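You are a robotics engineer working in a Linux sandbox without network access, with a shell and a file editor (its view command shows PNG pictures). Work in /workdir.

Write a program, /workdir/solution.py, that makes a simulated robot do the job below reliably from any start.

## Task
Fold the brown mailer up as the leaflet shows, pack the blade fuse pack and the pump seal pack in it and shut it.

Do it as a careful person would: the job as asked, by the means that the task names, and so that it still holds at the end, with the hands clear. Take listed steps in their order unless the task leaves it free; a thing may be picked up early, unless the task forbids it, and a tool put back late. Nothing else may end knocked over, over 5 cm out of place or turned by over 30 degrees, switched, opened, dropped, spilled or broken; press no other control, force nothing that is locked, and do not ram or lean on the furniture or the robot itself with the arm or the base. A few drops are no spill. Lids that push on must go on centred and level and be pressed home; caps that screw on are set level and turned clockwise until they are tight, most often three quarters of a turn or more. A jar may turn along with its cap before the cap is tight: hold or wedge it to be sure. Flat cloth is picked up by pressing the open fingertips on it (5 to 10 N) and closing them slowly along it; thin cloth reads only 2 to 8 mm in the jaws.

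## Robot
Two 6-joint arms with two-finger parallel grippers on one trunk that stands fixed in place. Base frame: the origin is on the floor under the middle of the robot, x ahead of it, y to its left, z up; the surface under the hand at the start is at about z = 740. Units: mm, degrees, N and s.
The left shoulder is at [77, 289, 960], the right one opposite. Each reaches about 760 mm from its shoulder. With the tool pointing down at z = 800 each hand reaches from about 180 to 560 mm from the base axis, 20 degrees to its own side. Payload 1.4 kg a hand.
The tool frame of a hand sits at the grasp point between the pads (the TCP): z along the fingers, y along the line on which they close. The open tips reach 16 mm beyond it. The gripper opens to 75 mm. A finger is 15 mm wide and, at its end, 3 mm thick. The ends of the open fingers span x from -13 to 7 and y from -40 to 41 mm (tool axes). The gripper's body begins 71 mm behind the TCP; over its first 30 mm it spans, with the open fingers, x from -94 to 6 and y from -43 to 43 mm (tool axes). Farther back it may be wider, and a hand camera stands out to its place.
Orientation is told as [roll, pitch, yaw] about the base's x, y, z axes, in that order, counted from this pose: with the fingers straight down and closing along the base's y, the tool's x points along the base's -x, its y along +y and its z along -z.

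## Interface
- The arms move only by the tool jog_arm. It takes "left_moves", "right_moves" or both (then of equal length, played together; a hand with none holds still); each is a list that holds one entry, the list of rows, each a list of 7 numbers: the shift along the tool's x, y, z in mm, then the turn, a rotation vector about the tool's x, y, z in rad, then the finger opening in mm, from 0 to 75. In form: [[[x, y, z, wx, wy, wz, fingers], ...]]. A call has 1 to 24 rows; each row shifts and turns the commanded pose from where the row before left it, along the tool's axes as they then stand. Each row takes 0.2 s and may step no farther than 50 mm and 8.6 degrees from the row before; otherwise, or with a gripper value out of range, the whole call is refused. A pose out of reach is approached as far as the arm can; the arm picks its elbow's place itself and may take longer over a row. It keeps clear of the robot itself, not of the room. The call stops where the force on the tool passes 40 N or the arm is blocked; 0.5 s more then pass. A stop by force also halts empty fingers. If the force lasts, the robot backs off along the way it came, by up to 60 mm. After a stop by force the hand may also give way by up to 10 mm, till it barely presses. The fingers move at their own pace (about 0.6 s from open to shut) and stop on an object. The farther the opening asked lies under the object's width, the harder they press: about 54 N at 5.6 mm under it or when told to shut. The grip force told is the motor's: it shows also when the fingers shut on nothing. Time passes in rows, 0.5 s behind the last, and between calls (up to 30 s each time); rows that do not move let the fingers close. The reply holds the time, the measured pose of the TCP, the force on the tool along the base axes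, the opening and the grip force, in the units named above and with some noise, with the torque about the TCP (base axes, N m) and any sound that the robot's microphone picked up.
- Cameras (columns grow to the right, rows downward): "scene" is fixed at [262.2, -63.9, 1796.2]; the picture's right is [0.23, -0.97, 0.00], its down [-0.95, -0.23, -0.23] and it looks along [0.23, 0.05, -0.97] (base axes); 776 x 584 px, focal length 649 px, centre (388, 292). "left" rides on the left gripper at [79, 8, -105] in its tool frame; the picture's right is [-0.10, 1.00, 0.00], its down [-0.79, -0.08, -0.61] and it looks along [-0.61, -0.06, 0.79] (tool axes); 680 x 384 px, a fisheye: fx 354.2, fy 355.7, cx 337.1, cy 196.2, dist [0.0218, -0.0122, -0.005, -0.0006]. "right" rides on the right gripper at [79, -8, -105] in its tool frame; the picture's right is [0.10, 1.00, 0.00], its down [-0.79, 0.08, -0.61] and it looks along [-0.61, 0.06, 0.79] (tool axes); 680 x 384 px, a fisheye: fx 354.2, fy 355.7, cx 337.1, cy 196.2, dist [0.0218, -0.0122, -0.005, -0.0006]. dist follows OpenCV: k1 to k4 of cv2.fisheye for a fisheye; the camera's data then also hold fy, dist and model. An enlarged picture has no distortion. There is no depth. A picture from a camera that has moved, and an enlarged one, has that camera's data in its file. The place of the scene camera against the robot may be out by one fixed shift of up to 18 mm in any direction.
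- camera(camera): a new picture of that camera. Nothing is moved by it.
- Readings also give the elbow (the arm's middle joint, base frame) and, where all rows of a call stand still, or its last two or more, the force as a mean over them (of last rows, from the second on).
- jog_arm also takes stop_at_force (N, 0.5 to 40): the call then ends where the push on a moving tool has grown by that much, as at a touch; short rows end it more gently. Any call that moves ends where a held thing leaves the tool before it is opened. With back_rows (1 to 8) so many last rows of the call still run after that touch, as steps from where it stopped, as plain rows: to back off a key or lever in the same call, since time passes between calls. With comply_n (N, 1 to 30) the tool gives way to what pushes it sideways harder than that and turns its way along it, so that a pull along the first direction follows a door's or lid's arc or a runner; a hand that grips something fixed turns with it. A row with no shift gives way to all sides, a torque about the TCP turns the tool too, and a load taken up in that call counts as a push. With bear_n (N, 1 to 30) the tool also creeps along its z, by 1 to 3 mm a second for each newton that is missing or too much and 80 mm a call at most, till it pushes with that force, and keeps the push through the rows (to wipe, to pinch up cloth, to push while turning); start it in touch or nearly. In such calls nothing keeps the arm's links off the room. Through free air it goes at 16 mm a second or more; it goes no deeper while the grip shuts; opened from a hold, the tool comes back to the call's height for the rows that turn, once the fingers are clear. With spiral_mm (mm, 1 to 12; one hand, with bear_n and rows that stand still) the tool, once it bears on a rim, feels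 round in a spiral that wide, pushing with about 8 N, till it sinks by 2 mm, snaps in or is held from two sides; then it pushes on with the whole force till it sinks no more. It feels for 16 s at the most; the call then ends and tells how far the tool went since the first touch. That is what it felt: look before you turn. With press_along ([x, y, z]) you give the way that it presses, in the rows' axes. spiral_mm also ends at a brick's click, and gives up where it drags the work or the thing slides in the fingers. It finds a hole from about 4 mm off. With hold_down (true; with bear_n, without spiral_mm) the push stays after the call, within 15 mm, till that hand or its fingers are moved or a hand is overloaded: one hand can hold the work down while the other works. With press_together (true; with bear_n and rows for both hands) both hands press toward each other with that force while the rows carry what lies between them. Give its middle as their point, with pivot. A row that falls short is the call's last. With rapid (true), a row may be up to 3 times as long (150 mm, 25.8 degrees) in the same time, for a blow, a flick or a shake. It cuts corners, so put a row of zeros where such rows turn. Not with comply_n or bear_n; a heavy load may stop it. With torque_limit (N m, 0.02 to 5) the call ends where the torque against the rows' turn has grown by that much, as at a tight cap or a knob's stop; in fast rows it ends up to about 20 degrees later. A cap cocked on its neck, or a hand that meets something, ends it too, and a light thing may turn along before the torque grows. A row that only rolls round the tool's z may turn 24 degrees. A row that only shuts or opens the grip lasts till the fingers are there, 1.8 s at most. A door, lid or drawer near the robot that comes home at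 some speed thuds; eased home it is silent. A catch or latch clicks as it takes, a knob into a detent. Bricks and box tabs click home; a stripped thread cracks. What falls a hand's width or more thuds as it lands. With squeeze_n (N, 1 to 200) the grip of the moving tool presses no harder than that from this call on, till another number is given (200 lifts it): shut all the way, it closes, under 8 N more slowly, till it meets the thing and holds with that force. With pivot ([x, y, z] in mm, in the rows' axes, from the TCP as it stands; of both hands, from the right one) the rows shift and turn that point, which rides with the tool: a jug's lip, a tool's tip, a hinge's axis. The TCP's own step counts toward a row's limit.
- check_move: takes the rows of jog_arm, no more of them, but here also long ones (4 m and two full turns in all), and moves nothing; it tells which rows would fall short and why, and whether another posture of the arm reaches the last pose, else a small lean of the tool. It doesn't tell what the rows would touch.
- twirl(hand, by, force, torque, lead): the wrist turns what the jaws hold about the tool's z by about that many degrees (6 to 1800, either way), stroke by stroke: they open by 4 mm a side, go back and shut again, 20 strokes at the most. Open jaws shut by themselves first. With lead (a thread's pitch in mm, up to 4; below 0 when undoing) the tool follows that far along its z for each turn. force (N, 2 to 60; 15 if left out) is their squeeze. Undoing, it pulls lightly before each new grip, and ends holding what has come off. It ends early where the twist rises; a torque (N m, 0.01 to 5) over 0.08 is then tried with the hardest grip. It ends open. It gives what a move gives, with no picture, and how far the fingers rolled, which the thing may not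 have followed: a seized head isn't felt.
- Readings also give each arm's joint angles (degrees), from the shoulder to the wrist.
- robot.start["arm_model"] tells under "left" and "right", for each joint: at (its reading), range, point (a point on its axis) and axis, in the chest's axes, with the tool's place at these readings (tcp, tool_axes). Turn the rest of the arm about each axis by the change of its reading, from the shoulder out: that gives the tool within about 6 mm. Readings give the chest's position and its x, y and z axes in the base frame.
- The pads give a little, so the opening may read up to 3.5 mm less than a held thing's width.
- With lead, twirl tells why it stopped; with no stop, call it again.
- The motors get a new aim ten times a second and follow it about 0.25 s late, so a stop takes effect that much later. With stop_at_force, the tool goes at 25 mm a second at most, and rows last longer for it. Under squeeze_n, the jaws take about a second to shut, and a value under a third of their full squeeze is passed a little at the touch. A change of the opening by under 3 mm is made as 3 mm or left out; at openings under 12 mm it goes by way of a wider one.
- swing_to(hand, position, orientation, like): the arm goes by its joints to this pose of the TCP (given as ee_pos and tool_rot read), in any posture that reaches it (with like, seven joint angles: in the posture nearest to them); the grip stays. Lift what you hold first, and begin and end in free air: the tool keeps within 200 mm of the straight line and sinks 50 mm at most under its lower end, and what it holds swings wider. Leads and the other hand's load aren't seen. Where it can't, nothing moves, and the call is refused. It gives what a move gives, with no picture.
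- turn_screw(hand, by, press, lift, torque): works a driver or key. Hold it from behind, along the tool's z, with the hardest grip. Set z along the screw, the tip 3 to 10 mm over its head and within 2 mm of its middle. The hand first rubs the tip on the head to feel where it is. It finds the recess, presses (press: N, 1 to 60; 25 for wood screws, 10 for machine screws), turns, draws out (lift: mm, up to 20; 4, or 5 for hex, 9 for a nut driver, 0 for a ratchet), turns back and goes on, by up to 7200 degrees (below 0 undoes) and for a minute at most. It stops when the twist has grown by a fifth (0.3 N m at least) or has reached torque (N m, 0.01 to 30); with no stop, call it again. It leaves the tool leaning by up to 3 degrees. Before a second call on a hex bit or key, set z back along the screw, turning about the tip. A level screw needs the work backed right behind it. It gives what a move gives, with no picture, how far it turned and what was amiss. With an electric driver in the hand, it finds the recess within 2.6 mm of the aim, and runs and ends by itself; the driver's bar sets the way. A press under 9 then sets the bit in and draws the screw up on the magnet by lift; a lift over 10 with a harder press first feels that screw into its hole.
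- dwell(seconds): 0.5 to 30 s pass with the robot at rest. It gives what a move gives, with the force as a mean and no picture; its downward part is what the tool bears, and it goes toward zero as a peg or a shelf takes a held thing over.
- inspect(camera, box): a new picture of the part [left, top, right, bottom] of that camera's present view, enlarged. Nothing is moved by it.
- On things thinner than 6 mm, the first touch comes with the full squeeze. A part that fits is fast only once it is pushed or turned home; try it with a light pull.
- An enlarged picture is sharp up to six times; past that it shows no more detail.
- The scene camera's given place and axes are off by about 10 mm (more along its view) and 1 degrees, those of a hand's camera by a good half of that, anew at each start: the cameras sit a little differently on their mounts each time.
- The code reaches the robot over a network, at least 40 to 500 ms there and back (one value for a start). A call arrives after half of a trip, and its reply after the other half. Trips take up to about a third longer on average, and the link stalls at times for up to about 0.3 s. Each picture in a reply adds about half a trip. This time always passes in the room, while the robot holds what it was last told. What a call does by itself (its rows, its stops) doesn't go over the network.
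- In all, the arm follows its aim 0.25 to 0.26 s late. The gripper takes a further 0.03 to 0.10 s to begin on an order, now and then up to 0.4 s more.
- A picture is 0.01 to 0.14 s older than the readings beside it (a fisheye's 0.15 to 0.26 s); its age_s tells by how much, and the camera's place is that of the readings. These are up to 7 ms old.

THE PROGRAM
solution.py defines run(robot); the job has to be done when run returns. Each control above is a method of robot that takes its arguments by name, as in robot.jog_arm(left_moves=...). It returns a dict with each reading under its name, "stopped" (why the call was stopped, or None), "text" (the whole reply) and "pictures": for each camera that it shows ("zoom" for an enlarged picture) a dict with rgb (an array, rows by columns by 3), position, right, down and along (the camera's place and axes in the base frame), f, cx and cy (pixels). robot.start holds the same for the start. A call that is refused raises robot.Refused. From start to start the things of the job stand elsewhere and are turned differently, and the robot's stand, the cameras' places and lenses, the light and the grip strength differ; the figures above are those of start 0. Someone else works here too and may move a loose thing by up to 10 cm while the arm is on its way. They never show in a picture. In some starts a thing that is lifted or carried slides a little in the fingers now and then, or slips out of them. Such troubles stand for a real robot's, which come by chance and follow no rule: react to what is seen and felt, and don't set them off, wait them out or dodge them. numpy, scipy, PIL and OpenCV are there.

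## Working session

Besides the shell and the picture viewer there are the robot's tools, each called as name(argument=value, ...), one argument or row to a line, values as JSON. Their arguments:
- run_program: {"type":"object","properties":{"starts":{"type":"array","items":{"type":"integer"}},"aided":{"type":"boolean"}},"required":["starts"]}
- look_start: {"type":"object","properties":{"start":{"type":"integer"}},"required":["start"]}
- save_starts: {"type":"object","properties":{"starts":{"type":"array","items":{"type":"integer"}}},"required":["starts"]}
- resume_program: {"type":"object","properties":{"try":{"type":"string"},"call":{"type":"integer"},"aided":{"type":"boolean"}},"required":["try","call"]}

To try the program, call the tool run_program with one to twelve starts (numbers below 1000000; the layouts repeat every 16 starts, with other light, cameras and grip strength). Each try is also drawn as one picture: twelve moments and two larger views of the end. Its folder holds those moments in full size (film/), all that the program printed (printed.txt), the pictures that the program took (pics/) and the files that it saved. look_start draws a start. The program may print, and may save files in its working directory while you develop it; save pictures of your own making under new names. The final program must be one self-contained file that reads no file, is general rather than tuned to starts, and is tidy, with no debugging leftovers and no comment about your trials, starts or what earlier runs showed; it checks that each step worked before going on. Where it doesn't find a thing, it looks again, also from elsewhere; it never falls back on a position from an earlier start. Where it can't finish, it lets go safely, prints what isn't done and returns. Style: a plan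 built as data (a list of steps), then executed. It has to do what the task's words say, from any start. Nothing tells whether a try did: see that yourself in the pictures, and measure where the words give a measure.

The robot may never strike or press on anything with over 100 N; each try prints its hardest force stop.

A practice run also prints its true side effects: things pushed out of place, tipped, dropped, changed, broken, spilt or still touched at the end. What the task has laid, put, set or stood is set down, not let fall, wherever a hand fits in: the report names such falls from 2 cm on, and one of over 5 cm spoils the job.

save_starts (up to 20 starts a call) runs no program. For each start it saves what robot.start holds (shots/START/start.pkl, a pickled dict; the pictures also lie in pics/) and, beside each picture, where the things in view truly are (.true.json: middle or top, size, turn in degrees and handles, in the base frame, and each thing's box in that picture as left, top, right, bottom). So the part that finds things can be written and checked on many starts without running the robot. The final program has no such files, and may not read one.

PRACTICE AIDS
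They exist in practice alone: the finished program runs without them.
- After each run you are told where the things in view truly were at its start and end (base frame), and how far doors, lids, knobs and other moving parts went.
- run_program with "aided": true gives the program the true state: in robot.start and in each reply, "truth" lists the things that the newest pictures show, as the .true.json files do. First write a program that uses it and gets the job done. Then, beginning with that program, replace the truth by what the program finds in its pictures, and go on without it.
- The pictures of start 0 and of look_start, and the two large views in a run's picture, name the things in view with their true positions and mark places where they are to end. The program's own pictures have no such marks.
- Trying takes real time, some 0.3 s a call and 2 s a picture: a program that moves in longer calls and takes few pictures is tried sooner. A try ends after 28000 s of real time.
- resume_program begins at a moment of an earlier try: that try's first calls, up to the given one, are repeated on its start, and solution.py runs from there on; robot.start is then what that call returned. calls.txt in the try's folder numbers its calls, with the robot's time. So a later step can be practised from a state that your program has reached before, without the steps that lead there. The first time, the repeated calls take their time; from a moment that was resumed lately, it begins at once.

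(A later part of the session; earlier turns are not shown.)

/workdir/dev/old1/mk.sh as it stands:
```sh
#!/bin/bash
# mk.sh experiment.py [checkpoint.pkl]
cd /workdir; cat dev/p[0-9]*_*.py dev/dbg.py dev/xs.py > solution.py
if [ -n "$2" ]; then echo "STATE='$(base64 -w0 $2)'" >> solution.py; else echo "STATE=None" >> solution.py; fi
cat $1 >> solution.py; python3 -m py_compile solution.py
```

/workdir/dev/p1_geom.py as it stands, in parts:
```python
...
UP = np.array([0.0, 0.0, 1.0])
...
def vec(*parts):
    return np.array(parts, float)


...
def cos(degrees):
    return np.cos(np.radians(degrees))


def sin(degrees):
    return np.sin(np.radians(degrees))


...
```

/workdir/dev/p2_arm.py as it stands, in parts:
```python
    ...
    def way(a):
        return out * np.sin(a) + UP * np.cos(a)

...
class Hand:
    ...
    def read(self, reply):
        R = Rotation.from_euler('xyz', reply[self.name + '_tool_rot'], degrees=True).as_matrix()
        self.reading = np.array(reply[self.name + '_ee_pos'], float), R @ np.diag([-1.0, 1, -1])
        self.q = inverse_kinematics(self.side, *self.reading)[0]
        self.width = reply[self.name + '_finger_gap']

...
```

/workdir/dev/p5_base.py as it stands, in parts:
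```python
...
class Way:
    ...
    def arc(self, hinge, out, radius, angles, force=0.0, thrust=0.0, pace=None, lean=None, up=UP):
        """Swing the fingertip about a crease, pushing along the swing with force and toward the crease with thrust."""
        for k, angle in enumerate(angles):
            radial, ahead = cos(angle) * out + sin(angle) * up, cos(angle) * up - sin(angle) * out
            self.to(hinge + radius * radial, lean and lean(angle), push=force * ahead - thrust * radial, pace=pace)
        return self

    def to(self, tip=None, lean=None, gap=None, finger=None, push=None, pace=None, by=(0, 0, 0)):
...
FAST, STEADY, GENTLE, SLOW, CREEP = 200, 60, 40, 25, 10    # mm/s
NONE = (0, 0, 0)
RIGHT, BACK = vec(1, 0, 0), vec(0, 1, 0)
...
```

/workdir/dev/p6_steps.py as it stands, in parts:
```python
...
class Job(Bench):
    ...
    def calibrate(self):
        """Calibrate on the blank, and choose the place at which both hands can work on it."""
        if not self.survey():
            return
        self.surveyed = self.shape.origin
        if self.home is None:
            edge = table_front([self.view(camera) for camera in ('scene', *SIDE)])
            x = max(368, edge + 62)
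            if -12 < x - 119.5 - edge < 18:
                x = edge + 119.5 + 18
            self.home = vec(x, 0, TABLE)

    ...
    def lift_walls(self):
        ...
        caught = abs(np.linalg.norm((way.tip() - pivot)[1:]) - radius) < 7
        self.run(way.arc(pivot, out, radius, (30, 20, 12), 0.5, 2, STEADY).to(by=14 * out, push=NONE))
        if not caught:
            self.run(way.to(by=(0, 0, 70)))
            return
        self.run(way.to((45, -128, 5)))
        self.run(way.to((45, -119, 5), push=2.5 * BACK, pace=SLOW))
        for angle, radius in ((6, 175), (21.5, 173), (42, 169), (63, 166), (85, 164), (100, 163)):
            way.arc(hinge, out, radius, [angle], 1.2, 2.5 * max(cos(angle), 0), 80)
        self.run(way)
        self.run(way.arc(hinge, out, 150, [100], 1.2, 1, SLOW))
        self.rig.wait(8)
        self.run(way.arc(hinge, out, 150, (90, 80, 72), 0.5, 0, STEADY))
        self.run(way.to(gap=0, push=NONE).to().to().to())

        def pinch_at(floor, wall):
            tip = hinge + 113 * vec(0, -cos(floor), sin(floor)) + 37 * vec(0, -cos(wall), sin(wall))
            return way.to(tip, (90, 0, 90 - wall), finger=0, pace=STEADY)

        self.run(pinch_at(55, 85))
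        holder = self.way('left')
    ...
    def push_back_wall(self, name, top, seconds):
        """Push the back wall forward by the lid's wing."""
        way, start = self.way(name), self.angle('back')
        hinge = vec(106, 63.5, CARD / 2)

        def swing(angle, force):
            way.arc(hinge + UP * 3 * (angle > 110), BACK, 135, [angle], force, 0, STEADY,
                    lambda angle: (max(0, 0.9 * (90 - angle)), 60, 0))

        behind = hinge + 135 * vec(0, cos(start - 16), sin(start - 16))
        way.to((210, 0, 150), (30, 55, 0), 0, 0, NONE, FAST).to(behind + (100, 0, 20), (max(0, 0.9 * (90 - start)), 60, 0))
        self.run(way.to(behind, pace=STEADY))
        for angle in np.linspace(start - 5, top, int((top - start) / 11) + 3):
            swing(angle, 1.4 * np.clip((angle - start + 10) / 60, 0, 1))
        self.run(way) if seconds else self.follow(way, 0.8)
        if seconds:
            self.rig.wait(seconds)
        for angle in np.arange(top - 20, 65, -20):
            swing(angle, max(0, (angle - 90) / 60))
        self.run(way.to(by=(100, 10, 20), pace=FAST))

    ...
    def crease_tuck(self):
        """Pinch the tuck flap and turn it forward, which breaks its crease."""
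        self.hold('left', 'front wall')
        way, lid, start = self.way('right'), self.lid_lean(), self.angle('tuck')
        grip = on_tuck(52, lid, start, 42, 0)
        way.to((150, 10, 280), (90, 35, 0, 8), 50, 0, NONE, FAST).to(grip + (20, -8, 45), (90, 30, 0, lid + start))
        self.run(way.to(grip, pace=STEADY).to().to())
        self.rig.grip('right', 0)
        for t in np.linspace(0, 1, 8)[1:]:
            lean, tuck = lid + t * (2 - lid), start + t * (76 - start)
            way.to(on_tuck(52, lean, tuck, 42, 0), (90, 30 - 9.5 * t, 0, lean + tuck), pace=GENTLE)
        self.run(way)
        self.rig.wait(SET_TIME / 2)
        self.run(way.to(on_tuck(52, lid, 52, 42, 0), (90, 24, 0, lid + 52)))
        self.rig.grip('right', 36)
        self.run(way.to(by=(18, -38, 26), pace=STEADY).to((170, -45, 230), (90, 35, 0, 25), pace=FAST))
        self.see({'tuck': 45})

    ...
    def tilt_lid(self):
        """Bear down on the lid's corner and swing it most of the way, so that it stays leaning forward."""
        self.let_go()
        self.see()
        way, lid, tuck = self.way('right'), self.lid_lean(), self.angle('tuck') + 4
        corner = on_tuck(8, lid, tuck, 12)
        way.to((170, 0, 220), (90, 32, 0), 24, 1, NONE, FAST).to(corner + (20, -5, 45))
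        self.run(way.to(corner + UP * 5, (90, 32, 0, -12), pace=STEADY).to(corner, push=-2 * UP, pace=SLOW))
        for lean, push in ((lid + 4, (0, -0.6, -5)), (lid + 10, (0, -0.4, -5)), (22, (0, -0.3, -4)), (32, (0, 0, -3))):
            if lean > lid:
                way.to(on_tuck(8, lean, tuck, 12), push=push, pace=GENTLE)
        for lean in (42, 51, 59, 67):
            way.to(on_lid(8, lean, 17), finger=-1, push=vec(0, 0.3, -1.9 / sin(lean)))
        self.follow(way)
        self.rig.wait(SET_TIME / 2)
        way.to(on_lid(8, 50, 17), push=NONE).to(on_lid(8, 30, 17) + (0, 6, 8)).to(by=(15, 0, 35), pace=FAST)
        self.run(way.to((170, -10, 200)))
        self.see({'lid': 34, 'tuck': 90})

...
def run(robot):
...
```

```bash
cd /workdir && cat dev/dbg.py dev/mk.sh dev/fake.py dev/t_lib.py dev/mont.py; ls runs | tail -8; ls
```

```text
# ======================= development only
import pickle, base64, sys
np.set_printoptions(precision=1, suppress=True, linewidth=200)
TN = {'front wall': 'front', 'back wall': 'back', 'tuck flap': 'tuck', 'lid': 'lid'}
for _n in SIDE:
    TN.update({f'{_n} front ear': f'{_n} front ear', f'{_n} back ear': f'{_n} back ear', f'{_n} outer wall': f'{_n} outer',
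               f'{_n} wall top': f'{_n} top', f'{_n} inner wall': f'{_n} inner', f'{_n} lid wing': f'{_n} wing'})
def short(n): return {'front': 'F', 'back': 'B', 'lid': 'lid', 'tuck': 'tk'}.get(n) or (('e' + n.split()[1][0].upper()) if 'ear' in n else n.split()[1][0]) + n[0].upper()
class Spy:
    def __init__(s, robot, n=0):
        s._r, s.n, s.start, s.Refused, s.T, s.ang, s.seen = robot, n, robot.start, robot.Refused, {}, {}, []
        s.upd(robot.start)
    def upd(s, r):
        s.time = r.get('time', getattr(s, 'time', 0))
        if r.get('truth') is not None:
            s.seen = []
            for t in r['truth']:
                s.T[t['name']] = t
                if 'now' in t and t['name'][13:] in TN: s.ang[TN[t['name'][13:]]] = t['now']; s.seen.append(TN[t['name'][13:]])
    def __getattr__(s, k):
        f = getattr(s._r, k)
        def g(**a):
            r = f(**a); s.n += 1; s.upd(r)
            if k != 'camera' and k != 'inspect':
                for l in r['text'].split('\n'):
                    if l and not l.startswith(('time', 'left_', 'right_', 'chest', 'left joints', 'right joints', 'stops so far')): log(f'  >>#{s.n} ' + l[:170], not re.search('held thing|click', l))
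            return r
        return g
def gripper_cloud(gap):
    P = []; L = []
    for z in (16, 12, 8, 4, 0, -5, -10, -15, -21, -28, -35, -42, -50, -56):
        t = np.interp(-z, [-16, 0, 15, 28, 42, 56], [2, 5, 9, 16, 26, 26]); x0 = np.interp(-z, [-16, 25, 40, 50], [-5, -43, -62, -94])
        for x in np.linspace(x0, 6.5, int((6.5 - x0) / 7) + 2):
            for s in (-1, 1):
                for y in (0, t): P.append([x, s * (gap / 2 + y), z]); L.append('tip' if z > -1 else 'finger')
    def box(x0, x1, y0, y1, z0, z1, name):
        for x in np.linspace(x0, x1, int((x1 - x0) / 11) + 2):
            for y in np.linspace(y0, y1, int((y1 - y0) / 11) + 2):
                for z in np.linspace(z0, z1, int((z1 - z0) / 11) + 2):
                    if x in (x0, x1) or y in (y0, y1) or z in (z0, z1): P.append([x, y, z]); L.append(name)
    box(-94, 6, -43, 43, -85, -56, 'body'); box(77, 97, -12, 12, -125, -98, 'cam'); box(-15, 77, -5, 5, -127, -117, 'stalk')
    for z in np.linspace(-200, -85, 10):
        for a in np.arange(0, 360, 24): P.append([-44 + 31 * cos(a), 31 * sin(a), z]); L.append('wrist')
    return np.array(P), np.array(L)
_CL = {}
def cloud(aim):
    g = int(round(aim.gap / 3) * 3)
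    if g not in _CL: _CL[g] = gripper_cloud(g)
    return aim.tcp + _CL[g][0] @ aim.R.T, _CL[g][1]
def check_aims(rig, paths):
    from scipy.spatial import cKDTree
    worst = {}
    def note(k, v, txt):
        if k not in worst or v < worst[k][0]: worst[k] = (v, txt)
    def cmd(n, a):
        q = inverse_kinematics(SIDE[n], a.tcp, a.R)[0]; p, R = forward_kinematics(SIDE[n], q + levers(SIDE[n], q, a.point) @ a.push / STIFFNESS)[:2]
        return Aim(p + R @ vec(1, 0, 16), R, a.gap)
    for k in range(max(map(len, paths.values()))):
        A = {n: (paths[n][min(k, len(paths[n]) - 1)] if n in paths else rig.hands[n].aim) for n in SIDE}
        for tag, B in (('', A), ('cmd', {n: cmd(n, a) for n, a in A.items()})):
            C = {n: cloud(a) for n, a in B.items()}
            for n in paths:
                a = B[n]; q, m = inverse_kinematics(SIDE[n], a.tcp, a.R); P, L = C[n]
                if m < 3 or not 12 < q[4] < 165: note(n + ' ik', m, f'{tag} wp{k} q={q}')
                h = np.maximum(P[:, 0] - 163, P[:, 2] - 865); i = h.argmin()
                if h[i] < 6: note(n + ' chest', h[i], f'{tag} wp{k} {L[i]}')
                h = np.where(L == 'tip', 99, P[:, 2] - TABLE - (L != 'finger') * 4); i = h.argmin()
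                if h[i] < 1 and not tag: note(n + ' table', h[i], f'wp{k} {L[i]}')
            d, j = cKDTree(C['left'][0]).query(C['right'][0]); d = d - 22 * (np.isin(C['right'][1], ('cam', 'stalk')) | np.isin(C['left'][1][j], ('cam', 'stalk'))); i = d.argmin()
            if d[i] < 14: note('hands', d[i], f"{tag} wp{k} R {C['right'][1][i]} L {C['left'][1][j[i]]}")
    for k, (v, txt) in worst.items(): log(f'  !! {sys._getframe(4).f_code.co_name}:{sys._getframe(4).f_lineno} {k} {v:.0f} {txt}', globals().get('FAKE'))
_move = Rig.move
def _checked(s, paths, **o):
    check_aims(s, paths); return _move(s, paths, **o)
Rig.move = _checked

class Enough(Exception): pass
def save(J, k):
    S = J.rig.robot; d = {a: v for a, v in J.__dict__.items() if a != 'rig'}; d['shape'] = (J.shape.origin, J.shape.yaw, J.shape.angles)
    pickle.dump(dict(job=d, n=S.n, T=S.T, ang=S.ang, k=k, scene0={**S.start['pictures']['scene'], 'rgb': S.start['pictures']['scene']['rgb'].shape},
                     hands={n: {**h.__dict__, 'aim': h.aim.__dict__} for n, h in J.rig.hands.items()}), open(f'ck_{k:02d}.pkl', 'wb'))
def restore(robot):
    d = pickle.loads(base64.b64decode(STATE)); J = Job.__new__(Job); J.__dict__.update(d['job']); J.shape = Shape(*J.shape)
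    J.rig = Rig.__new__(Rig); J.rig.heard = ''; S = J.rig.robot = Spy(robot, d['n']); J.rig.hands = {}
    S.T = {**d['T'], **S.T}; S.ang = {**d['ang'], **S.ang}; S.start = {'pictures': {'scene': {**d['scene0'], 'rgb': np.zeros(d['scene0']['rgb'], 'u1')}}}
    for n, v in d['hands'].items():
        h = J.rig.hands[n] = Hand.__new__(Hand); h.__dict__.update(v); h.aim = Aim(**v['aim'])
    return J, d['k']
_VIEWS = []; _SEEN = set(); _FIT = [0, 0]; _LAST = {}
_view = Bench.view
def view(J, camera, enlarged=False):
    v = _view(J, camera, enlarged); _VIEWS.append((camera, v)); _SEEN.update(J.rig.robot.seen); del _VIEWS[:-5]; return v
Bench.view = view
_refine = refine
def refine(*a):
    r = _refine(*a); _FIT[:] = r[1:]; return r
def pack_view(c, v): return dict(cam=c, png=cv2.imencode('.png', v.picture['rgb'])[1], meta={k: x for k, x in v.picture.items() if k != 'rgb'}, place=v.place, axes=v.axes, balls=v.balls)
_measure = Bench.measure
def measure(J, cameras, expected):
    if globals().get('FAKE'):
        J.shape = Shape(J.shape.origin, J.shape.yaw, {**J.shape.angles, **expected}); return True
    S = J.rig.robot; del _VIEWS[:]; _SEEN.clear(); b = J.shape; ok = _measure(J, cameras, expected); s = J.shape; m = S.T.get('brown mailer')
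    pickle.dump(dict(views=[pack_view(*v) for v in _VIEWS], before=(b.origin, b.yaw, b.angles), after=(s.origin, s.yaw, s.angles), expected=expected, ok=ok, ang=dict(S.ang), seen=set(_SEEN), T=dict(S.T)), open(f'see_{S.n:04d}.pkl', 'wb'))
    out = ''
    for n in NAMES[1:]:
        t = S.ang.get(n) if n in _SEEN else None; a = s.angles[n]
        if n in expected or abs(a - _LAST.get(n, 0)) > 4 or t is not None and abs(t - a) > 5: out += f' {short(n)}={a:.0f}' + (f'({t:.0f})' if t is not None and abs(t - a) > 2 else ''); _LAST[n] = a
    line = f"{'' if ok else 'BAD '}{s.origin[0]:.0f},{s.origin[1]:.0f},{s.yaw:.0f}" + (f" d{s.origin[0] - m['centre'][0]:.0f},{s.origin[1] - m['centre'][1]:.0f},{s.yaw - m['yaw']:.0f}" + (f" tilt{m['tilt']}" if m['tilt'] else '') if m else '') + f' q{_FIT[0]:.2f}/{_FIT[1]}' + out
    log(f'   #{S.n} {line}', not ok); _ROW.append(out.strip()); return ok
Bench.measure = measure
_ROW = []
def log(line, loud=False):
    open('log.txt', 'a').write(line + '\n')
    if loud or LOUD: print(line)
_calibrate = calibrate
def calibrate(hands, views, *a):
    r = _calibrate(hands, views, *a); log(f'   cal {[len(v) for v in views.values()]} {r[2]:.2f}'); return r
_run = Bench.run
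def traced(J, paths, **o):
    r = _checked(J, paths, **o); f = sys._getframe(1)
    while f.f_code.co_name in ('run', 'follow', 'carry'): f = f.f_back
    job = f.f_locals.get('self'); S = J.robot; out = ''
    if isinstance(job, Bench):
        for n in paths:
            w = job.way(n); out += f' {n[0]}{w.tip().round()} e{(w.tip() - w.local(w.hand.aim)).round()} p{w.flip * (w.M.T @ w.hand.aim.push)} g{w.hand.width:.0f}'.replace('. ', ' ').replace('.]', ']').replace('  ', ' ').replace('[ ', '[')
    ch = ' '.join(f'{short(n)}={a:.0f}' for n, a in S.ang.items() if abs(a - _TR.get(n, 0)) > 1.5); _TR.update({n: a for n, a in S.ang.items() if abs(a - _TR.get(n, 0)) > 1.5}); m = S.T.get('brown mailer')
    open('log.txt', 'a').write(f"      .{S.n} {f.f_code.co_name}{'' if r else ' STOP'}{out} | {ch} | {'%.0f %.0f %.0f' % (*m['centre'][:2], m['yaw']) if m else ''}{' tilt%s' % m['tilt'] if m and m['tilt'] else ''}\n"); return r
_TR = {}
Rig.move = traced
def run(robot):
    J, first = restore(robot) if STATE else (Job(Spy(robot)), 0); S = J.rig.robot; summary = []
    for k, step in enumerate(PLAN):
        if k < first: continue
        if k >= LAST: break
        save(J, k); log(f'{k} {step[0]} call {S.n} t={S.time:.0f}'); count = [0]; del _ROW[:]
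        def act(*a): count[0] += 1; return step[1](*a)
        try: perform(J, (step[0], act, *step[2:]))
        except (Failed, robot.Refused) as e:
            log(f'FAILED {k} {step[0]} call {S.n}: {e} | {_ROW[-4:]}', True); break
        finally:
            if count[0]: summary.append(f'{k}' + '+' * (count[0] - 1))
    else: k += 1; J.finish()
    save(J, k) if k >= LAST else None
    print('steps', *summary, 'DONE' if k == len(PLAN) else '', f't={S.time:.0f}')
#!/bin/bash
# mk.sh LAST LOUD [checkpoint.pkl]   (development build)
cd /workdir; cat dev/p[0-9]*_*.py dev/dbg.py > solution.py; echo "LAST=$1; LOUD=$2" >> solution.py
if [ -n "$3" ]; then echo "STATE='$(base64 -w0 $3)'" >> solution.py; python3 -c "import pickle;print('call',pickle.load(open('$3','rb'))['n'])"; else echo "STATE=None" >> solution.py; fi
python3 -m py_compile solution.py
"""kinematic dry run of solution.py: python3 dev/fake.py [start]"""
import sys,pickle,json,numpy as np,os
sys.path.insert(0,'/workdir'); os.makedirs('/tmp/fake',exist_ok=True); os.chdir('/tmp/fake')
import solution as S
from scipy.spatial.transform import Rotation as Rot
class Fake:
    class Refused(Exception): pass
    def __init__(s,n):
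        s.start=pickle.load(open(f'/workdir/shots/{n}/start.pkl','rb')); s.start['truth']=json.load(open([f'/workdir/shots/{n}/pics/'+f for f in os.listdir(f'/workdir/shots/{n}/pics') if 'scene' in f and 'true' in f][0]))['things']
        s.P={h:[np.array(s.start[h+'_ee_pos']),Rot.from_euler('xyz',s.start[h+'_tool_rot'],degrees=True).as_matrix()@np.diag([-1.,1,-1]),75] for h in S.SIDE}; s.t=0
        if S.STATE:
            d=pickle.loads(S.base64.b64decode(S.STATE)); s.start['truth']=None
            for h in S.SIDE: s.P[h]=[*d['hands'][h]['command'],d['hands'][h]['opening']]
    def reply(s):
        r=dict(text='',stopped=None,time=s.t)
        for h,(p,R,g) in s.P.items():
            r[h+'_ee_pos']=p; r[h+'_tool_rot']=Rot.from_matrix(R@np.diag([-1.,1,-1])).as_euler('xyz',degrees=True); r[h+'_finger_gap']=g; r[h+'_joint angles']=[0]*7
        return r
    def jog_arm(s,**k):
        for h in S.SIDE:
            for r in k.get(h+'_moves',[[]])[0]:
                assert np.linalg.norm(r[:3])<50 and np.linalg.norm(r[3:6])<.15 and 0<=r[6]<=75
                p,R,_=s.P[h]; s.P[h]=[p+R@r[:3],R@S.rot(r[3:6]),r[6]]
        s.t+=.7+.2*len((k.get('left_moves') or k.get('right_moves'))[0]); return s.reply()
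    def swing_to(s,**k): return s.reply()
    def dwell(s,seconds): s.t+=seconds; return s.reply()
    def camera(s,camera): return dict(pictures={camera:dict(s.start['pictures'][camera])})
S.FAKE=True
_here=S.Hand.here
def here(self,finger=0): return self.aim.by_finger(finger) if hasattr(self,"aim") else _here(self,finger)
S.Hand.here=here
n=int(sys.argv[1]) if sys.argv[1:] else 12; F=Fake(n); T={t['name']:t for t in json.load(open(f'/workdir/shots/{n}/pics/000_scene.true.json'))['things']}
EDGE={0:225,1:200,2:265,3:295,4:165,5:275,6:170,7:335,8:250,9:265,10:175,11:145,12:230,13:180,14:145,15:225}
P={k:(S.vec(*T[k]['centre'][:2],740),T[k]['yaw']) for k in S.PACKS}; packed=set()
def survey(J):
    J.park(*S.SIDE)
    if J.surveyed is None: m=T['brown mailer']; J.shape=S.Shape(S.vec(*m['centre'][:2],740),m['yaw'],J.shape.angles)
    return True
S.Bench.survey=survey; S.table_front=lambda v:EDGE[n]; S.Bench.view=lambda *a:None; S.find_pack=lambda v,k,*a:P[k]
_grip=S.Rig.grip
def grip(s,name,o,sq=200):
    _grip(s,name,o,sq); k='blade fuse pack' if name=='left' else 'pump seal pack'; f=sys._getframe(1).f_code.co_name
    if f=='put_aside': P[k]=(s.hands[name].aim.tip*S.vec(1,1,0)+S.UP*740,0)
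    if f=='pack': packed.add(k)
    if sq==12: s.hands[name].width=50
    return s.hands[name].width
S.Rig.grip=grip; S.Job.is_packed=lambda J,k:k in packed
if os.path.exists('log.txt'): os.remove('log.txt')
S.run(F)
import sys,pickle,json,glob,time
for f in ('p1_geom','p2_arm','p3_mailer','p4_vision','p4b_see'): exec(open(f'/workdir/dev/{f}.py').read())
np.set_printoptions(precision=1,suppress=True,linewidth=200)
def overlay(v,S,zoom=1):
    im=cv2.resize(v.picture['rgb'][...,::-1],None,fx=zoom,fy=zoom,interpolation=cv2.INTER_CUBIC).copy()
    marks,across,outline,st=v.edges(S,3)
    px=project(v.picture,(S.points[marks]-v.place)@v.axes)
    for p,o,s in zip(px,outline,st.max(1) if len(marks) else []):
        cv2.circle(im,tuple(np.int32(np.round((p+.5)*zoom-.5))),1,((0,255,0) if o else (255,255,0)) if s>.5 else ((0,0,255) if o else (255,0,255)),-1)
    return im
def short(n): return {'front': 'F', 'back': 'B', 'lid': 'lid', 'tuck': 'tk'}.get(n) or (('e' + n.split()[1][0].upper()) if 'ear' in n else n.split()[1][0]) + n[0].upper()
import sys,cv2,numpy as np,os
# mont.py out cols scale files...
out,cols,sc=sys.argv[1],int(sys.argv[2]),float(sys.argv[3]); fs=sys.argv[4:]
ims=[cv2.resize(cv2.imread(f),None,fx=sc,fy=sc,interpolation=cv2.INTER_AREA if sc<1 else cv2.INTER_CUBIC) for f in fs]
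W=max(i.shape[1] for i in ims)
rows=[]
for r in range(0,len(ims),cols):
    H=max(i.shape[0] for i in ims[r:r+cols]); row=np.zeros((H,W*cols,3),np.uint8)
    for k,i in enumerate(ims[r:r+cols]):
        row[:i.shape[0],k*W:k*W+i.shape[1]]=i
        cv2.putText(row,os.path.basename(fs[r+k])[:-4],(k*W+4,14),0,0.5,(0,255,255),1)
    rows.append(row)
cv2.imwrite(out,np.vstack(rows))
054_start14
055_start14
056_start14
057_start14
058_start14
059_start14
060_start14
061_start14
__pycache__
dev
old
pics
runs
shots
solution.py
start0
```

```bash
cd /workdir && dev/mk.sh 99 0 && for n in 14 7 9 1 13; do echo "== $n"; python3 dev/fake.py $n 2>&1 | cut -c1-150 | tail -22; done
```

```text
== 14
  !! lift_walls:1213 right ik -3 cmd wp5 q=[ 36.8  58.5  31.1  82.6  95.5 -53.5]
  !! lift_walls:1214 right ik 1  wp0 q=[ 37.2  55.9  39.   78.7  94.8 -53. ]
  !! push_back_wall:1249 right ik -7  wp1 q=[ -5.5  83.3  13.8  92.3  30.4 -48.6]
  !! roll_side:1358 hands 11  wp0 R finger L finger
  !! roll_side:1358 hands 10  wp0 R finger L finger
  !! roll_side:1358 hands 11  wp0 R finger L finger
  !! roll_side:1358 hands 10  wp0 R finger L finger
  !! crease_tuck:1433 right ik -2  wp1 q=[ 23.9  39.9  43.   90.   60.  -62.3]
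steps 0 1 3+ 4 6 7 8 9 10 13 14 17 18 19 20 21 22 23 24 25 26 27 28 29 30 DONE t=921
== 7
  !! put_aside:1163 left ik 2 cmd wp0 q=[-10.1  54.3  42.2  83.5  90.  -10.1]
  !! lift_walls:1213 right ik -13  wp5 q=[ 35.1  67.9  13.8  91.8  94.6 -55.1]
  !! lift_walls:1214 right ik -10  wp0 q=[ 35.3  69.1  13.8  90.6  94.6 -55. ]
  !! lift_walls:1216 right ik -1 cmd wp0 q=[ 36.9  57.3  35.7  79.9  95.1 -53.4]
  !! push_back_wall:1249 right ik -21  wp1 q=[ -5.2  83.6  13.8  91.5  30.4 -48.1]
  !! push_back_wall:1252 right ik -1 cmd wp0 q=[  5.5  72.1  35.6  62.9  30.4 -31.3]
  !! push_back_wall:1257 right ik -1  wp4 q=[ -6.5  68.   34.7  88.4  30.6 -30.8]
  !! fold_ear:1297 right ik -1  wp1 q=[-2.7 70.4 40.7 88.7 62.3 27.4]
  !! fold_ear:1297 left ik -1  wp1 q=[-2.7 70.4 40.7 88.7 62.3 27.4]
  !! roll_side:1358 hands 11  wp0 R finger L finger
  !! roll_side:1358 hands 10  wp0 R finger L finger
  !! roll_side:1358 hands 11  wp0 R finger L finger
  !! roll_side:1358 hands 10  wp0 R finger L finger
  !! crease_tuck:1433 right ik -16  wp1 q=[ 22.4  56.   13.8 104.1  59.8 -64. ]
  !! tilt_lid:1474 right ik -6  wp2 q=[ 27.8  65.6  15.6  92.5  56.6 -56.9]
  !! tilt_lid:1480 right ik -1  wp0 q=[ 28.2  56.4  34.8  82.2  56.6 -56.4]
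steps 0 1 3+ 4 6 7 8 9 10 13 14 17 18 19 20 21 22 23 24 25 26 27 28 29 30 DONE t=927
== 9
  !! see:888 left ik -47  wp0 q=[  15.3   75.9   13.8  121.3   63.3 -128.2]
  !! lift_walls:1213 right ik -3 cmd wp5 q=[ 36.8  58.5  31.1  82.6  95.5 -53.5]
  !! lift_walls:1214 right ik 1  wp0 q=[ 37.2  55.9  39.   78.7  94.8 -53. ]
  !! push_back_wall:1249 right ik -7  wp1 q=[ -5.5  83.3  13.8  92.3  30.4 -48.6]
  !! roll_side:1358 hands 11  wp0 R finger L finger
  !! roll_side:1358 hands 10  wp0 R finger L finger
  !! roll_side:1358 hands 11  wp0 R finger L finger
  !! roll_side:1358 hands 10  wp0 R finger L finger
  !! crease_tuck:1433 right ik -2  wp1 q=[ 23.9  39.9  43.   90.   60.  -62.3]
steps 0 1 2 3++ 4 6 7 8 9 10 13 14 17 18 19 20 21 22 23 24 25 26 27 28 29 30 DONE t=958
== 1
  !! lift_walls:1213 right ik -2 cmd wp5 q=[ 36.6  57.3  33.2  81.7  95.7 -51.8]
  !! lift_walls:1214 right ik 1  wp0 q=[ 36.9  55.1  40.5  78.2  95.  -51.3]
  !! push_back_wall:1249 right ik -0  wp1 q=[ -6.4  71.8  36.8  79.   30.3 -46.5]
  !! roll_side:1358 hands 11  wp0 R finger L finger
  !! roll_side:1358 hands 10  wp0 R finger L finger
  !! roll_side:1358 hands 11  wp0 R finger L finger
  !! roll_side:1358 hands 10  wp0 R finger L finger
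  !! crease_tuck:1433 right ik 1  wp1 q=[ 23.8  37.3  47.5  87.1  60.3 -60.2]
steps 0 1 3 4 6 7 8 9 10 13 14 17 18 19 20 21 22 23 24 25 26 27 28 29 30 DONE t=912
== 13
  !! lift_walls:1213 right ik -3 cmd wp5 q=[ 36.8  58.5  31.1  82.6  95.5 -53.5]
  !! lift_walls:1214 right ik 1  wp0 q=[ 37.2  55.9  39.   78.7  94.8 -53. ]
  !! push_back_wall:1249 right ik -7  wp1 q=[ -5.5  83.3  13.8  92.3  30.4 -48.6]
  !! roll_side:1358 hands 11  wp0 R finger L finger
  !! roll_side:1358 hands 10  wp0 R finger L finger
  !! roll_side:1358 hands 11  wp0 R finger L finger
  !! roll_side:1358 hands 10  wp0 R finger L finger
  !! crease_tuck:1433 right ik -2  wp1 q=[ 23.9  39.9  43.   90.   60.  -62.3]
steps 0 1 3+ 4 6 7 8 9 10 13 14 17 18 19 20 21 22 23 24 25 26 27 28 29 30 DONE t=923
```

```bash
cd /workdir && python3 - <<'E'
import re
p='dev/p6_steps.py'; s=open(p).read()
s=s.replace("way.arc(hinge, out, radius, [angle], 1.2, 2.5 * max(cos(angle), 0), 80)","way.arc(hinge, out, radius, [angle], 1.2, 2.5 * max(cos(angle), 0), 80, lambda angle: (90, angle / 4, 8))")
s=s.replace("return way.to(tip, (90, 0, 90 - wall), finger=0, pace=STEADY)","return way.to(tip, (90, 18, 0, 90 - wall), finger=0, pace=STEADY)")
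s=s.replace("self.run(way.arc(hinge, out, 150, (90, 80, 72), 0.5, 0, STEADY))","self.run(way.arc(hinge, out, 150, (90, 80, 72), 0.5, 0, STEADY, lambda angle: (90, angle / 4, 8)))")
s=s.replace(".to(behind + (100, 0, 20), (max(0, 0.9 * (90 - start)), 60, 0))",".to(behind + (62, -45, 25), (max(0, 0.9 * (90 - start)), 60, 0))\n        way.to(behind + (50, -4, 0))")
s=s.replace("self.run(way.to(by=(100, 10, 20), pace=FAST))","self.run(way.to(by=(60, 0, 0), pace=FAST).to(by=(35, -50, 20)))")
s=s.replace(".to(grip + (20, -8, 45), (90, 30, 0, lid + start))",".to(grip + (25, -25, 28), (90, 36, 0, lid + start + 6))\n        way.to(grip + (20, -2, 22), (90, 36, 0, lid + start), pace=STEADY)")
s=s.replace("(90, 30 - 9.5 * t, 0, lean + tuck)","(90, 36 - 15.5 * t, 0, lean + tuck)")
s=s.replace("x = max(368, edge + 62)","x = max(368, edge + 60)")
open(p,'w').write(s)
E
dev/mk.sh 99 0 && for n in 14 7; do echo "== $n"; python3 dev/fake.py $n 2>&1 | cut -c1-150 | tail -22; done
```

```text
== 14
  !! push_back_wall:1250 right ik 3  wp2 q=[  0.   70.8  43.2  65.9  30.  -37.8]
  !! roll_side:1359 hands 11  wp0 R finger L finger
  !! roll_side:1359 hands 10  wp0 R finger L finger
  !! roll_side:1359 hands 11  wp0 R finger L finger
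  !! roll_side:1359 hands 10  wp0 R finger L finger
steps 0 1 3+ 4 6 7 8 9 10 13 14 17 18 19 20 21 22 23 24 25 26 27 28 29 30 DONE t=920
== 7
  !! push_back_wall:1250 right ik -11  wp2 q=[  0.   85.4  13.8  80.8  30.  -37.8]
  !! push_back_wall:1253 right ik 0 cmd wp0 q=[  5.6  71.   37.9  61.7  30.4 -31.3]
  !! fold_ear:1298 right ik 0  wp1 q=[-2.7 69.5 42.6 87.8 62.3 27.4]
  !! fold_ear:1298 left ik 0  wp1 q=[-2.7 69.5 42.6 87.8 62.3 27.4]
  !! roll_side:1359 hands 11  wp0 R finger L finger
  !! roll_side:1359 hands 10  wp0 R finger L finger
  !! roll_side:1359 hands 11  wp0 R finger L finger
  !! roll_side:1359 hands 10  wp0 R finger L finger
  !! crease_tuck:1435 right ik 2  wp2 q=[ 20.1  45.   41.3  85.9  54.1 -65.1]
  !! tilt_lid:1476 right ik -5  wp2 q=[ 27.9  61.8  23.3  88.6  56.6 -56.8]
  !! tilt_lid:1482 right ik -0  wp0 q=[ 28.3  55.4  36.8  81.2  56.6 -56.3]
steps 0 1 3+ 4 6 7 8 9 10 13 14 17 18 19 20 21 22 23 24 25 26 27 28 29 30 DONE t=926
```

```bash
cd /workdir && python3 - <<'E'
p='dev/p6_steps.py'; s=open(p).read()
s=s.replace("way.arc(hinge + UP * 3 * (angle > 110), BACK, 135, [angle], force, 0, STEADY,","way.arc(hinge + UP * 3 * (angle > 110), BACK, np.interp(angle, (40, 80), (120, 135)), [angle], force, 0, STEADY,")
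s=s.replace("behind = hinge + 135 * vec(0, cos(start - 16), sin(start - 16))","behind = hinge + np.interp(start - 14, (40, 80), (120, 135)) * vec(0, cos(start - 14), sin(start - 14))")
s=s.replace("way.to((170, 0, 220), (90, 32, 0), 24, 1, NONE, FAST).to(corner + (20, -5, 45))","way.to((170, 0, 220), (90, 36, 0), 24, 1, NONE, FAST).to(corner + (20, -8, 40))")
s=s.replace("self.run(way.to(corner + UP * 5, (90, 32, 0, -12), pace=STEADY)","self.run(way.to(corner + UP * 5, (90, 36, 0, -10), pace=STEADY)")
open(p,'w').write(s)
E
dev/mk.sh 99 0 && for n in 7; do echo "== $n"; python3 dev/fake.py $n 2>&1 | cut -c1-150 | tail -22; done
```

```text
== 7
  !! push_back_wall:1250 right ik -3  wp2 q=[  0.   77.8  30.2  72.   30.  -37.8]
  !! fold_ear:1298 right ik 0  wp1 q=[-2.7 69.5 42.6 87.8 62.3 27.4]
  !! fold_ear:1298 left ik 0  wp1 q=[-2.7 69.5 42.6 87.8 62.3 27.4]
  !! roll_side:1359 hands 11  wp0 R finger L finger
  !! roll_side:1359 hands 10  wp0 R finger L finger
  !! roll_side:1359 hands 11  wp0 R finger L finger
  !! roll_side:1359 hands 10  wp0 R finger L finger
  !! crease_tuck:1435 right ik 2  wp2 q=[ 20.1  45.   41.3  85.9  54.1 -65.1]
steps 0 1 3+ 4 6 7 8 9 10 13 14 17 18 19 20 21 22 23 24 25 26 27 28 29 30 DONE t=925
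```

run_program(
  starts=[12,3,9],
  aided=true,
)

```text
start 12: the program ran to its end; ended at 739 s after 384 calls; force stops 0; side effects: spares box right side is still touched; spares box right inner is still touched; spares box left inner is still touched; picture: runs/062_start12/film.png
truly, at the start (base frame, mm): brown mailer middle [423.0, -52.0, 741.0], turned -79.0 degrees; blade fuse pack middle [403.0, 315.0, 749.0], turned -10.0 degrees; brown mailer inside top [427.0, -51.0, 743.0], turned -79.0 degrees; pump seal pack middle [416.0, -358.0, 749.0], turned -89.0 degrees; brown mailer right front ear middle [360.0, -186.0, 741.0], turned to -0.0 degrees (shut 90.0, open 0.0); brown mailer left front ear middle [316.0, 50.0, 741.0], turned to -0.0 degrees (shut 90.0, open 0.0); brown mailer left wall top middle [393.0, 110.0, 741.0], turned to 0.0 degrees (shut 90.0, open 0.0); brown mailer left outer wall middle [399.0, 76.0, 741.0], turned to -0.0 degrees (shut 90.0, open 0.0); brown mailer left inner wall middle [386.0, 144.0, 741.0], turned to 0.0 degrees (shut 90.0, open 0.0); brown mailer right outer wall middle [447.0, -180.0, 741.0], turned to -0.0 degrees (shut 90.0, open 0.0); brown mailer right wall top middle [454.0, -214.0, 741.0], turned to 0.0 degrees (shut 90.0, open 0.0); brown mailer front wall middle [337.0, -68.0, 741.0], turned to 0.0 degrees (shut 90.0, open 0.0); brown mailer right inner wall middle [460.0, -248.0, 741.0], turned to 0.0 degrees (shut 90.0, open 0.0); brown mailer left back ear middle [486.0, 82.0, 741.0], turned to 0.0 degrees (shut 90.0, open 0.0); brown mailer right back ear middle [531.0, -154.0, 741.0], turned to 0.0 degrees (shut 90.0, open 0.0); brown mailer back wall middle [510.0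, -35.0, 741.0], turned to -0.0 degrees (shut 90.0, open 0.0)
truly, at the end (base frame, mm): brown mailer middle [289.0, -241.0, 890.0], turned -12.0 degrees; blade fuse pack middle [459.0, 385.0, 749.0], turned 1.0 degrees; brown mailer inside top [291.0, -237.0, 891.0], turned -12.0 degrees; pump seal pack middle [416.0, -358.0, 749.0], turned -89.0 degrees; brown mailer right front ear middle [381.0, -292.0, 910.0], turned to 89.6 degrees (shut 90.0, open 0.0); brown mailer right inner wall middle [385.0, -257.0, 908.0], turned to 111.4 degrees (shut 90.0, open 0.0); brown mailer right outer wall middle [390.0, -258.0, 904.0], turned to 90.0 degrees (shut 90.0, open 0.0); brown mailer right wall top middle [393.0, -256.0, 937.0], turned to 68.6 degrees (shut 90.0, open 0.0); brown mailer right back ear middle [394.0, -223.0, 903.0], turned to 89.6 degrees (shut 90.0, open 0.0); brown mailer front wall middle [284.0, -298.0, 926.0], turned to 82.4 degrees (shut 90.0, open 0.0); brown mailer right lid wing middle [430.0, -190.0, 980.0], turned to 1.4 degrees (shut 90.0, open 0.0); brown mailer back wall middle [307.0, -179.0, 914.0], turned to 82.4 degrees (shut 90.0, open 0.0); brown mailer lid middle [324.0, -167.0, 998.0], turned to 5.7 degrees (shut 90.0, open 0.0); brown mailer left front ear middle [198.0, -254.0, 942.0], turned to 91.2 degrees (shut 90.0, open 0.0); brown mailer left back ear middle [209.0, -184.0, 935.0], turned to 86.2 degrees (shut 90.0, open 0.0); brown mailer tuck flap middle [340.0, -159.0, 1079.0], turned to -0.0 degrees (shut 90.0, open 0.0)
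truly, parts that move: brown mailer right front ear turns from 90 (shut) to 0 (open) degrees: -0 at the start, -11.5 to 151.3 on the way, 89.6 at the end; brown mailer left front ear turns from 90 (shut) to 0 (open) degrees: -0 at the start, -11.5 to 153.3 on the way, 91.2 at the end; brown mailer left wall top turns from 90 (shut) to 0 (open) degrees: 0 at the start, -0.4 to 0.2 on the way, 0.2 at the end; brown mailer left outer wall turns from 90 (shut) to 0 (open) degrees: -0 at the start, -0 to 1.3 on the way, 1.3 at the end; brown mailer left inner wall turns from 90 (shut) to 0 (open) degrees: 0 at the start, 0 to 0.4 on the way, 0.3 at the end; brown mailer right outer wall turns from 90 (shut) to 0 (open) degrees: -0 at the start, -0 to 90.5 on the way, 90 at the end; brown mailer right wall top turns from 90 (shut) to 0 (open) degrees: 0 at the start, -0.4 to 89.9 on the way, 68.6 at the end; brown mailer front wall turns from 90 (shut) to 0 (open) degrees: 0 at the start, 0 to 141.9 on the way, 82.4 at the end
   #374 BAD 374,-12,-88 d120,167,-79 tilt11 q0.00/0 oR=22(90) tR=3(69) iR=3(111)
   #379 BAD 374,-12,-88 d124,197,-79 tilt10 q0.00/0 oR=22(90) tR=3(69) iR=3(111)
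   #384 BAD 374,-12,-88 d85,229,-76 tilt11 q0.00/0 oR=22(90) tR=3(69) iR=3(111)
FAILED 18 roll the right side wall in call 384: the mailer does not look as it should | ['oR=22(90) tR=3(69) iR=3(111)', 'oR=22(90) tR=3(69) iR=3(111)', 'oR=22(90) tR=3(69) iR=3(111)']
steps 0 1 3+++ 4 6 7 8 9 10 11 12 13 14 15 16 17 18  t=736

start 3: the program ran to its end; ended at 404 s after 220 calls; force stops 0; side effects: spares box back is still touched; picture: runs/062_start3/film.png
truly, at the start (base frame, mm): brown mailer middle [467.0, -24.0, 741.0], turned -118.0 degrees; blade fuse pack middle [490.0, 350.0, 749.0], turned 86.0 degrees; brown mailer inside top [471.0, -26.0, 743.0], turned -118.0 degrees; pump seal pack middle [501.0, -398.0, 749.0], turned -61.0 degrees; brown mailer right inner wall middle [375.0, -200.0, 741.0], turned to 0.0 degrees (shut 90.0, open 0.0); brown mailer right wall top middle [391.0, -170.0, 741.0], turned to 0.0 degrees (shut 90.0, open 0.0); brown mailer right outer wall middle [407.0, -139.0, 741.0], turned to -0.0 degrees (shut 90.0, open 0.0); brown mailer right front ear middle [335.0, -90.0, 741.0], turned to -0.0 degrees (shut 90.0, open 0.0); brown mailer left front ear middle [446.0, 123.0, 741.0], turned to -0.0 degrees (shut 90.0, open 0.0); brown mailer right back ear middle [488.0, -170.0, 741.0], turned to 0.0 degrees (shut 90.0, open 0.0); brown mailer front wall middle [390.0, 17.0, 741.0], turned to 0.0 degrees (shut 90.0, open 0.0); brown mailer left outer wall middle [528.0, 91.0, 741.0], turned to -0.0 degrees (shut 90.0, open 0.0); brown mailer left wall top middle [544.0, 122.0, 741.0], turned to 0.0 degrees (shut 90.0, open 0.0); brown mailer left inner wall middle [560.0, 153.0, 741.0], turned to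 0.0 degrees (shut 90.0, open 0.0); brown mailer right lid wing middle [571.0, -203.0, 741.0], turned to 0.0 degrees (shut 90.0, open 0.0); brown mailer back wall middle [546.0, -65.0, 741.0], turned to -0.0 degrees (shut 90.0, open 0.0)
truly, at the end (base frame, mm): brown mailer middle [372.0, 0.0, 745.0], turned -91.0 degrees; blade fuse pack middle [490.0, 350.0, 749.0], turned 86.0 degrees; brown mailer inside top [376.0, -1.0, 746.0], turned -91.0 degrees; pump seal pack middle [501.0, -398.0, 749.0], turned -61.0 degrees; brown mailer back wall middle [460.0, -2.0, 741.0], turned to 3.8 degrees (shut 90.0, open 0.0); brown mailer left back ear middle [460.0, 118.0, 742.0], turned to 0.1 degrees (shut 90.0, open 0.0); brown mailer lid middle [546.0, -4.0, 742.0], turned to 0.3 degrees (shut 90.0, open 0.0); brown mailer left lid wing middle [548.0, 107.0, 742.0], turned to 0.1 degrees (shut 90.0, open 0.0); brown mailer front wall middle [284.0, 1.0, 751.0], turned to 0.7 degrees (shut 90.0, open 0.0); brown mailer left outer wall middle [374.0, 130.0, 746.0], turned to 0.8 degrees (shut 90.0, open 0.0); brown mailer right front ear middle [283.0, -119.0, 751.0], turned to 0.0 degrees (shut 90.0, open 0.0); brown mailer left wall top middle [375.0, 164.0, 746.0], turned to 0.1 degrees (shut 90.0, open 0.0); brown mailer tuck flap middle [629.0, -5.0, 742.0], turned to 0.0 degrees (shut 90.0, open 0.0); brown mailer right back ear middle [456.0, -122.0, 742.0], turned to 0.0 degrees (shut 90.0, open 0.0); brown mailer right lid wing middle [544.0, -114.0, 742.0], turned to 0.0 degrees (shut 90.0, open 0.0); brown mailer left inner wall middle [375.0, 199.0, 747.0], turned to -0.0 degrees (shut 90.0, open 0.0)
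truly, parts that move: brown mailer right inner wall turns from 90 (shut) to 0 (open) degrees: 0 at the start, 0 to 0 on the way, 0 at the end; brown mailer right wall top turns from 90 (shut) to 0 (open) degrees: 0 at the start, 0 to 0.1 on the way, 0.1 at the end; brown mailer right outer wall turns from 90 (shut) to 0 (open) degrees: -0 at the start, -0 to 0.6 on the way, 0.6 at the end; brown mailer right front ear turns from 90 (shut) to 0 (open) degrees: -0 at the start, -0 to -0 on the way, 0 at the end; brown mailer left front ear turns from 90 (shut) to 0 (open) degrees: -0 at the start, -0 to -0 on the way, 0 at the end; brown mailer right back ear turns from 90 (shut) to 0 (open) degrees: 0 at the start, 0 to 0 on the way, 0 at the end; brown mailer front wall turns from 90 (shut) to 0 (open) degrees: 0 at the start, 0 to 5.4 on the way, 0.7 at the end; brown mailer left outer wall turns from 90 (shut) to 0 (open) degrees: -0 at the start, -0 to 0.8 on the way, 0.8 at the end
  >>#163 right hand out of reach, approached as far as the arm can: row 17 (row 17: the arm would meet the other arm; short by 3.0 mm and 0.0 degrees)
  >>#181 right hand out of reach, approached as far as the arm can: row 16 (row 16: the arm would meet the other arm; short by 4.0 mm and 0.0 degrees)
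  >>#199 right hand out of reach, approached as far as the arm can: row 15 (row 15: the arm would meet the other arm; short by 4.0 mm and 0.0 degrees)
  >>#217 right hand out of reach, approached as far as the arm can: row 16 (row 16: the arm would meet the other arm; short by 5.0 mm and 0.0 degrees)
FAILED 6 lift the front and back walls call 220: could not lift the front and back walls | ['']
steps 0 3++++ 4 6+++  t=404

start 9: the program ran to its end; ended at 136 s after 81 calls; force stops 0; side effects: none; picture: runs/062_start9/film.png
truly, at the start (base frame, mm): brown mailer middle [486.0, 45.0, 741.0], turned -151.0 degrees; blade fuse pack middle [458.0, 309.0, 749.0], turned -114.0 degrees; brown mailer inside top [488.0, 41.0, 743.0], turned -151.0 degrees; pump seal pack middle [454.0, -340.0, 749.0], turned -109.0 degrees; brown mailer right inner wall middle [311.0, -51.0, 741.0], turned to 0.0 degrees (shut 90.0, open 0.0); brown mailer right front ear middle [339.0, 63.0, 741.0], turned to -0.0 degrees (shut 90.0, open 0.0); brown mailer right wall top middle [341.0, -34.0, 741.0], turned to 0.0 degrees (shut 90.0, open 0.0); brown mailer right outer wall middle [372.0, -17.0, 741.0], turned to -0.0 degrees (shut 90.0, open 0.0); brown mailer right back ear middle [422.0, -89.0, 741.0], turned to 0.0 degrees (shut 90.0, open 0.0); brown mailer front wall middle [444.0, 122.0, 741.0], turned to 0.0 degrees (shut 90.0, open 0.0); brown mailer right lid wing middle [473.0, -161.0, 741.0], turned to 0.0 degrees (shut 90.0, open 0.0); brown mailer back wall middle [528.0, -32.0, 741.0], turned to -0.0 degrees (shut 90.0, open 0.0); brown mailer left front ear middle [549.0, 179.0, 741.0], turned to -0.0 degrees (shut 90.0, open 0.0);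 brown mailer lid middle [570.0, -108.0, 741.0], turned to -0.0 degrees (shut 90.0, open 0.0); brown mailer left outer wall middle [600.0, 107.0, 741.0], turned to -0.0 degrees (shut 90.0, open 0.0); brown mailer tuck flap middle [609.0, -181.0, 741.0], turned to -0.0 degrees (shut 90.0, open 0.0)
truly, at the end (base frame, mm): brown mailer middle [486.0, 45.0, 741.0], turned -151.0 degrees; blade fuse pack middle [468.0, 370.0, 749.0], turned 178.0 degrees; brown mailer inside top [488.0, 41.0, 743.0], turned -151.0 degrees; pump seal pack middle [454.0, -340.0, 749.0], turned -109.0 degrees; brown mailer front wall middle [444.0, 122.0, 741.0], turned to 0.0 degrees (shut 90.0, open 0.0); brown mailer right lid wing middle [473.0, -161.0, 741.0], turned to 0.0 degrees (shut 90.0, open 0.0); brown mailer left front ear middle [549.0, 179.0, 741.0], turned to -0.0 degrees (shut 90.0, open 0.0); brown mailer right front ear middle [339.0, 63.0, 741.0], turned to -0.0 degrees (shut 90.0, open 0.0); brown mailer right back ear middle [422.0, -89.0, 741.0], turned to 0.0 degrees (shut 90.0, open 0.0); brown mailer right inner wall middle [311.0, -51.0, 741.0], turned to 0.0 degrees (shut 90.0, open 0.0)
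truly, parts that move: brown mailer right inner wall turns from 90 (shut) to 0 (open) degrees: 0 at the start, 0 to 0 on the way, 0 at the end; brown mailer right front ear turns from 90 (shut) to 0 (open) degrees: -0 at the start, -0 to -0 on the way, -0 at the end; brown mailer right wall top turns from 90 (shut) to 0 (open) degrees: 0 at the start, 0 to 0 on the way, 0 at the end; brown mailer right outer wall turns from 90 (shut) to 0 (open) degrees: -0 at the start, -0 to -0 on the way, -0 at the end; brown mailer right back ear turns from 90 (shut) to 0 (open) degrees: 0 at the start, 0 to 0 on the way, 0 at the end; brown mailer front wall turns from 90 (shut) to 0 (open) degrees: 0 at the start, 0 to 0 on the way, 0 at the end; brown mailer right lid wing turns from 90 (shut) to 0 (open) degrees: 0 at the start, 0 to 0 on the way, 0 at the end; brown mailer back wall turns from 90 (shut) to 0 (open) degrees: -0 at the start, -0 to -0 on the way, -0 at the end
FAILED 2 clear the pump seal pack away call 81: could not clear the pump seal pack away | []
steps 0 1 2+++  t=136
```

```bash
cd /workdir && grep -v '^      \.' runs/062_start12/log.txt | cut -c1-170 | head -120
```

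```text
0 find the blank call 0 t=0
   cal [7, 8] 0.56
   #41 426,-53,-80 d3,-1,-1 q0.94/572
1 clear the blade fuse pack away call 44 t=71
2 clear the pump seal pack away call 61 t=98
3 slide the blank to the middle call 62 t=98
   #74 379,-8,-80 d4,-0,-1 q0.83/607
   #85 376,-5,-84 d5,-1,-0 q0.85/612 eFR=-4(0)
   #96 371,-3,-87 d5,-1,0 q0.85/612
   #107 371,-3,-87 d5,-1,-0 q0.84/608
4 calibrate the arms there call 107 t=161
  !! survey:922 left ik 2  wp0 q=[27.6 54.7 44.1 86.  75.2  5. ]
  !! survey:922 right ik 2  wp0 q=[27.6 54.7 44.1 86.  75.2  5. ]
   cal [8, 8] 0.56
   #149 369,-2,-87 d3,0,-0 q0.91/533 B=-4 oL=-4(-0) eBR=-5(0)
5 square the blank call 149 t=234
6 lift the front and back walls call 149 t=234
   #154 370,-1,-87 d4,1,-0 q0.91/398
   #189 367,-5,-88 d4,-1,-1 q0.77/533 F=64 B=47
7 fold the back wall up call 189 t=322
   #193 369,-9,-88 d3,-0,0 q0.89/398 eBR=0
  !! push_back_wall:1250 right ik 2  wp2 q=[ -0.2  72.2  41.7  69.9  30.1 -42.9]
   #200 369,-9,-88 d3,-0,-0 q0.87/275 B=84 eBL=-4(-1) eFR=0
8 fold the front wall up call 200 t=366
   #207 369,-9,-88 d3,-0,0 q0.92/278 F=86 lid=5
9 fold the right back ear in call 207 t=402
   #224 369,-10,-88 d3,-1,0 q0.91/309 B=72 eBR=90
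10 fold the right front ear in call 224 t=448
  !! fold_ear:1305 right ik 1  wp5 q=[  -1.4   11.   135.4   31.    40.  -116.6]
   #241 369,-10,-88 d3,-1,0 q0.92/329 F=78 eFR=87
11 straighten the back wall call 241 t=490
   #251 369,-9,-88 d3,-0,0 q0.92/284 B=83
12 straighten the front wall call 251 t=505
   #259 369,-9,-88 d3,-0,0 q0.93/286 F=86
13 fold the left back ear in call 259 t=515
   #264 369,-10,-88 d3,-1,0 q0.88/391
   #268 370,-9,-88 d3,-2,-1 q0.94/290
   #285 370,-9,-88 d3,-2,-1 q0.93/321 B=72 eBL=85
14 fold the left front ear in call 285 t=570
   #302 371,-8,-88 d4,-1,-1 q0.92/324 F=78 eFL=90(92)
15 straighten the back wall call 302 t=612
   #311 370,-9,-88 d3,-2,-1 q0.94/306 B=82
16 straighten the front wall call 311 t=626
   #319 370,-9,-88 d3,-2,-1 q0.92/293 F=86
17 lift the right side call 319 t=636
   #324 370,-8,-88 d3,-1,-1 q0.90/391
   #328 374,-12,-88 d3,-1,-1 q0.93/238
   #348 374,-12,-88 d3,-1,-1 q0.88/243 oR=22
18 roll the right side wall in call 348 t=684
  !! roll_side:1359 hands 9  wp0 R finger L finger
  !! roll_side:1359 hands 10  wp0 R finger L finger
  >>#365 stopped in row 6 (right hand): the held thing left the tool; the commanded pose is now the measured one
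   #374 BAD 374,-12,-88 d120,167,-79 tilt11 q0.00/0 oR=22(90) tR=3(69) iR=3(111)
   #379 BAD 374,-12,-88 d124,197,-79 tilt10 q0.00/0 oR=22(90) tR=3(69) iR=3(111)
   #384 BAD 374,-12,-88 d85,229,-76 tilt11 q0.00/0 oR=22(90) tR=3(69) iR=3(111)
FAILED 18 roll the right side wall in call 384: the mailer does not look as it should | ['oR=22(90) tR=3(69) iR=3(111)', 'oR=22(90) tR=3(69) iR=3(111)', 'oR=22(90) tR=3(6
```

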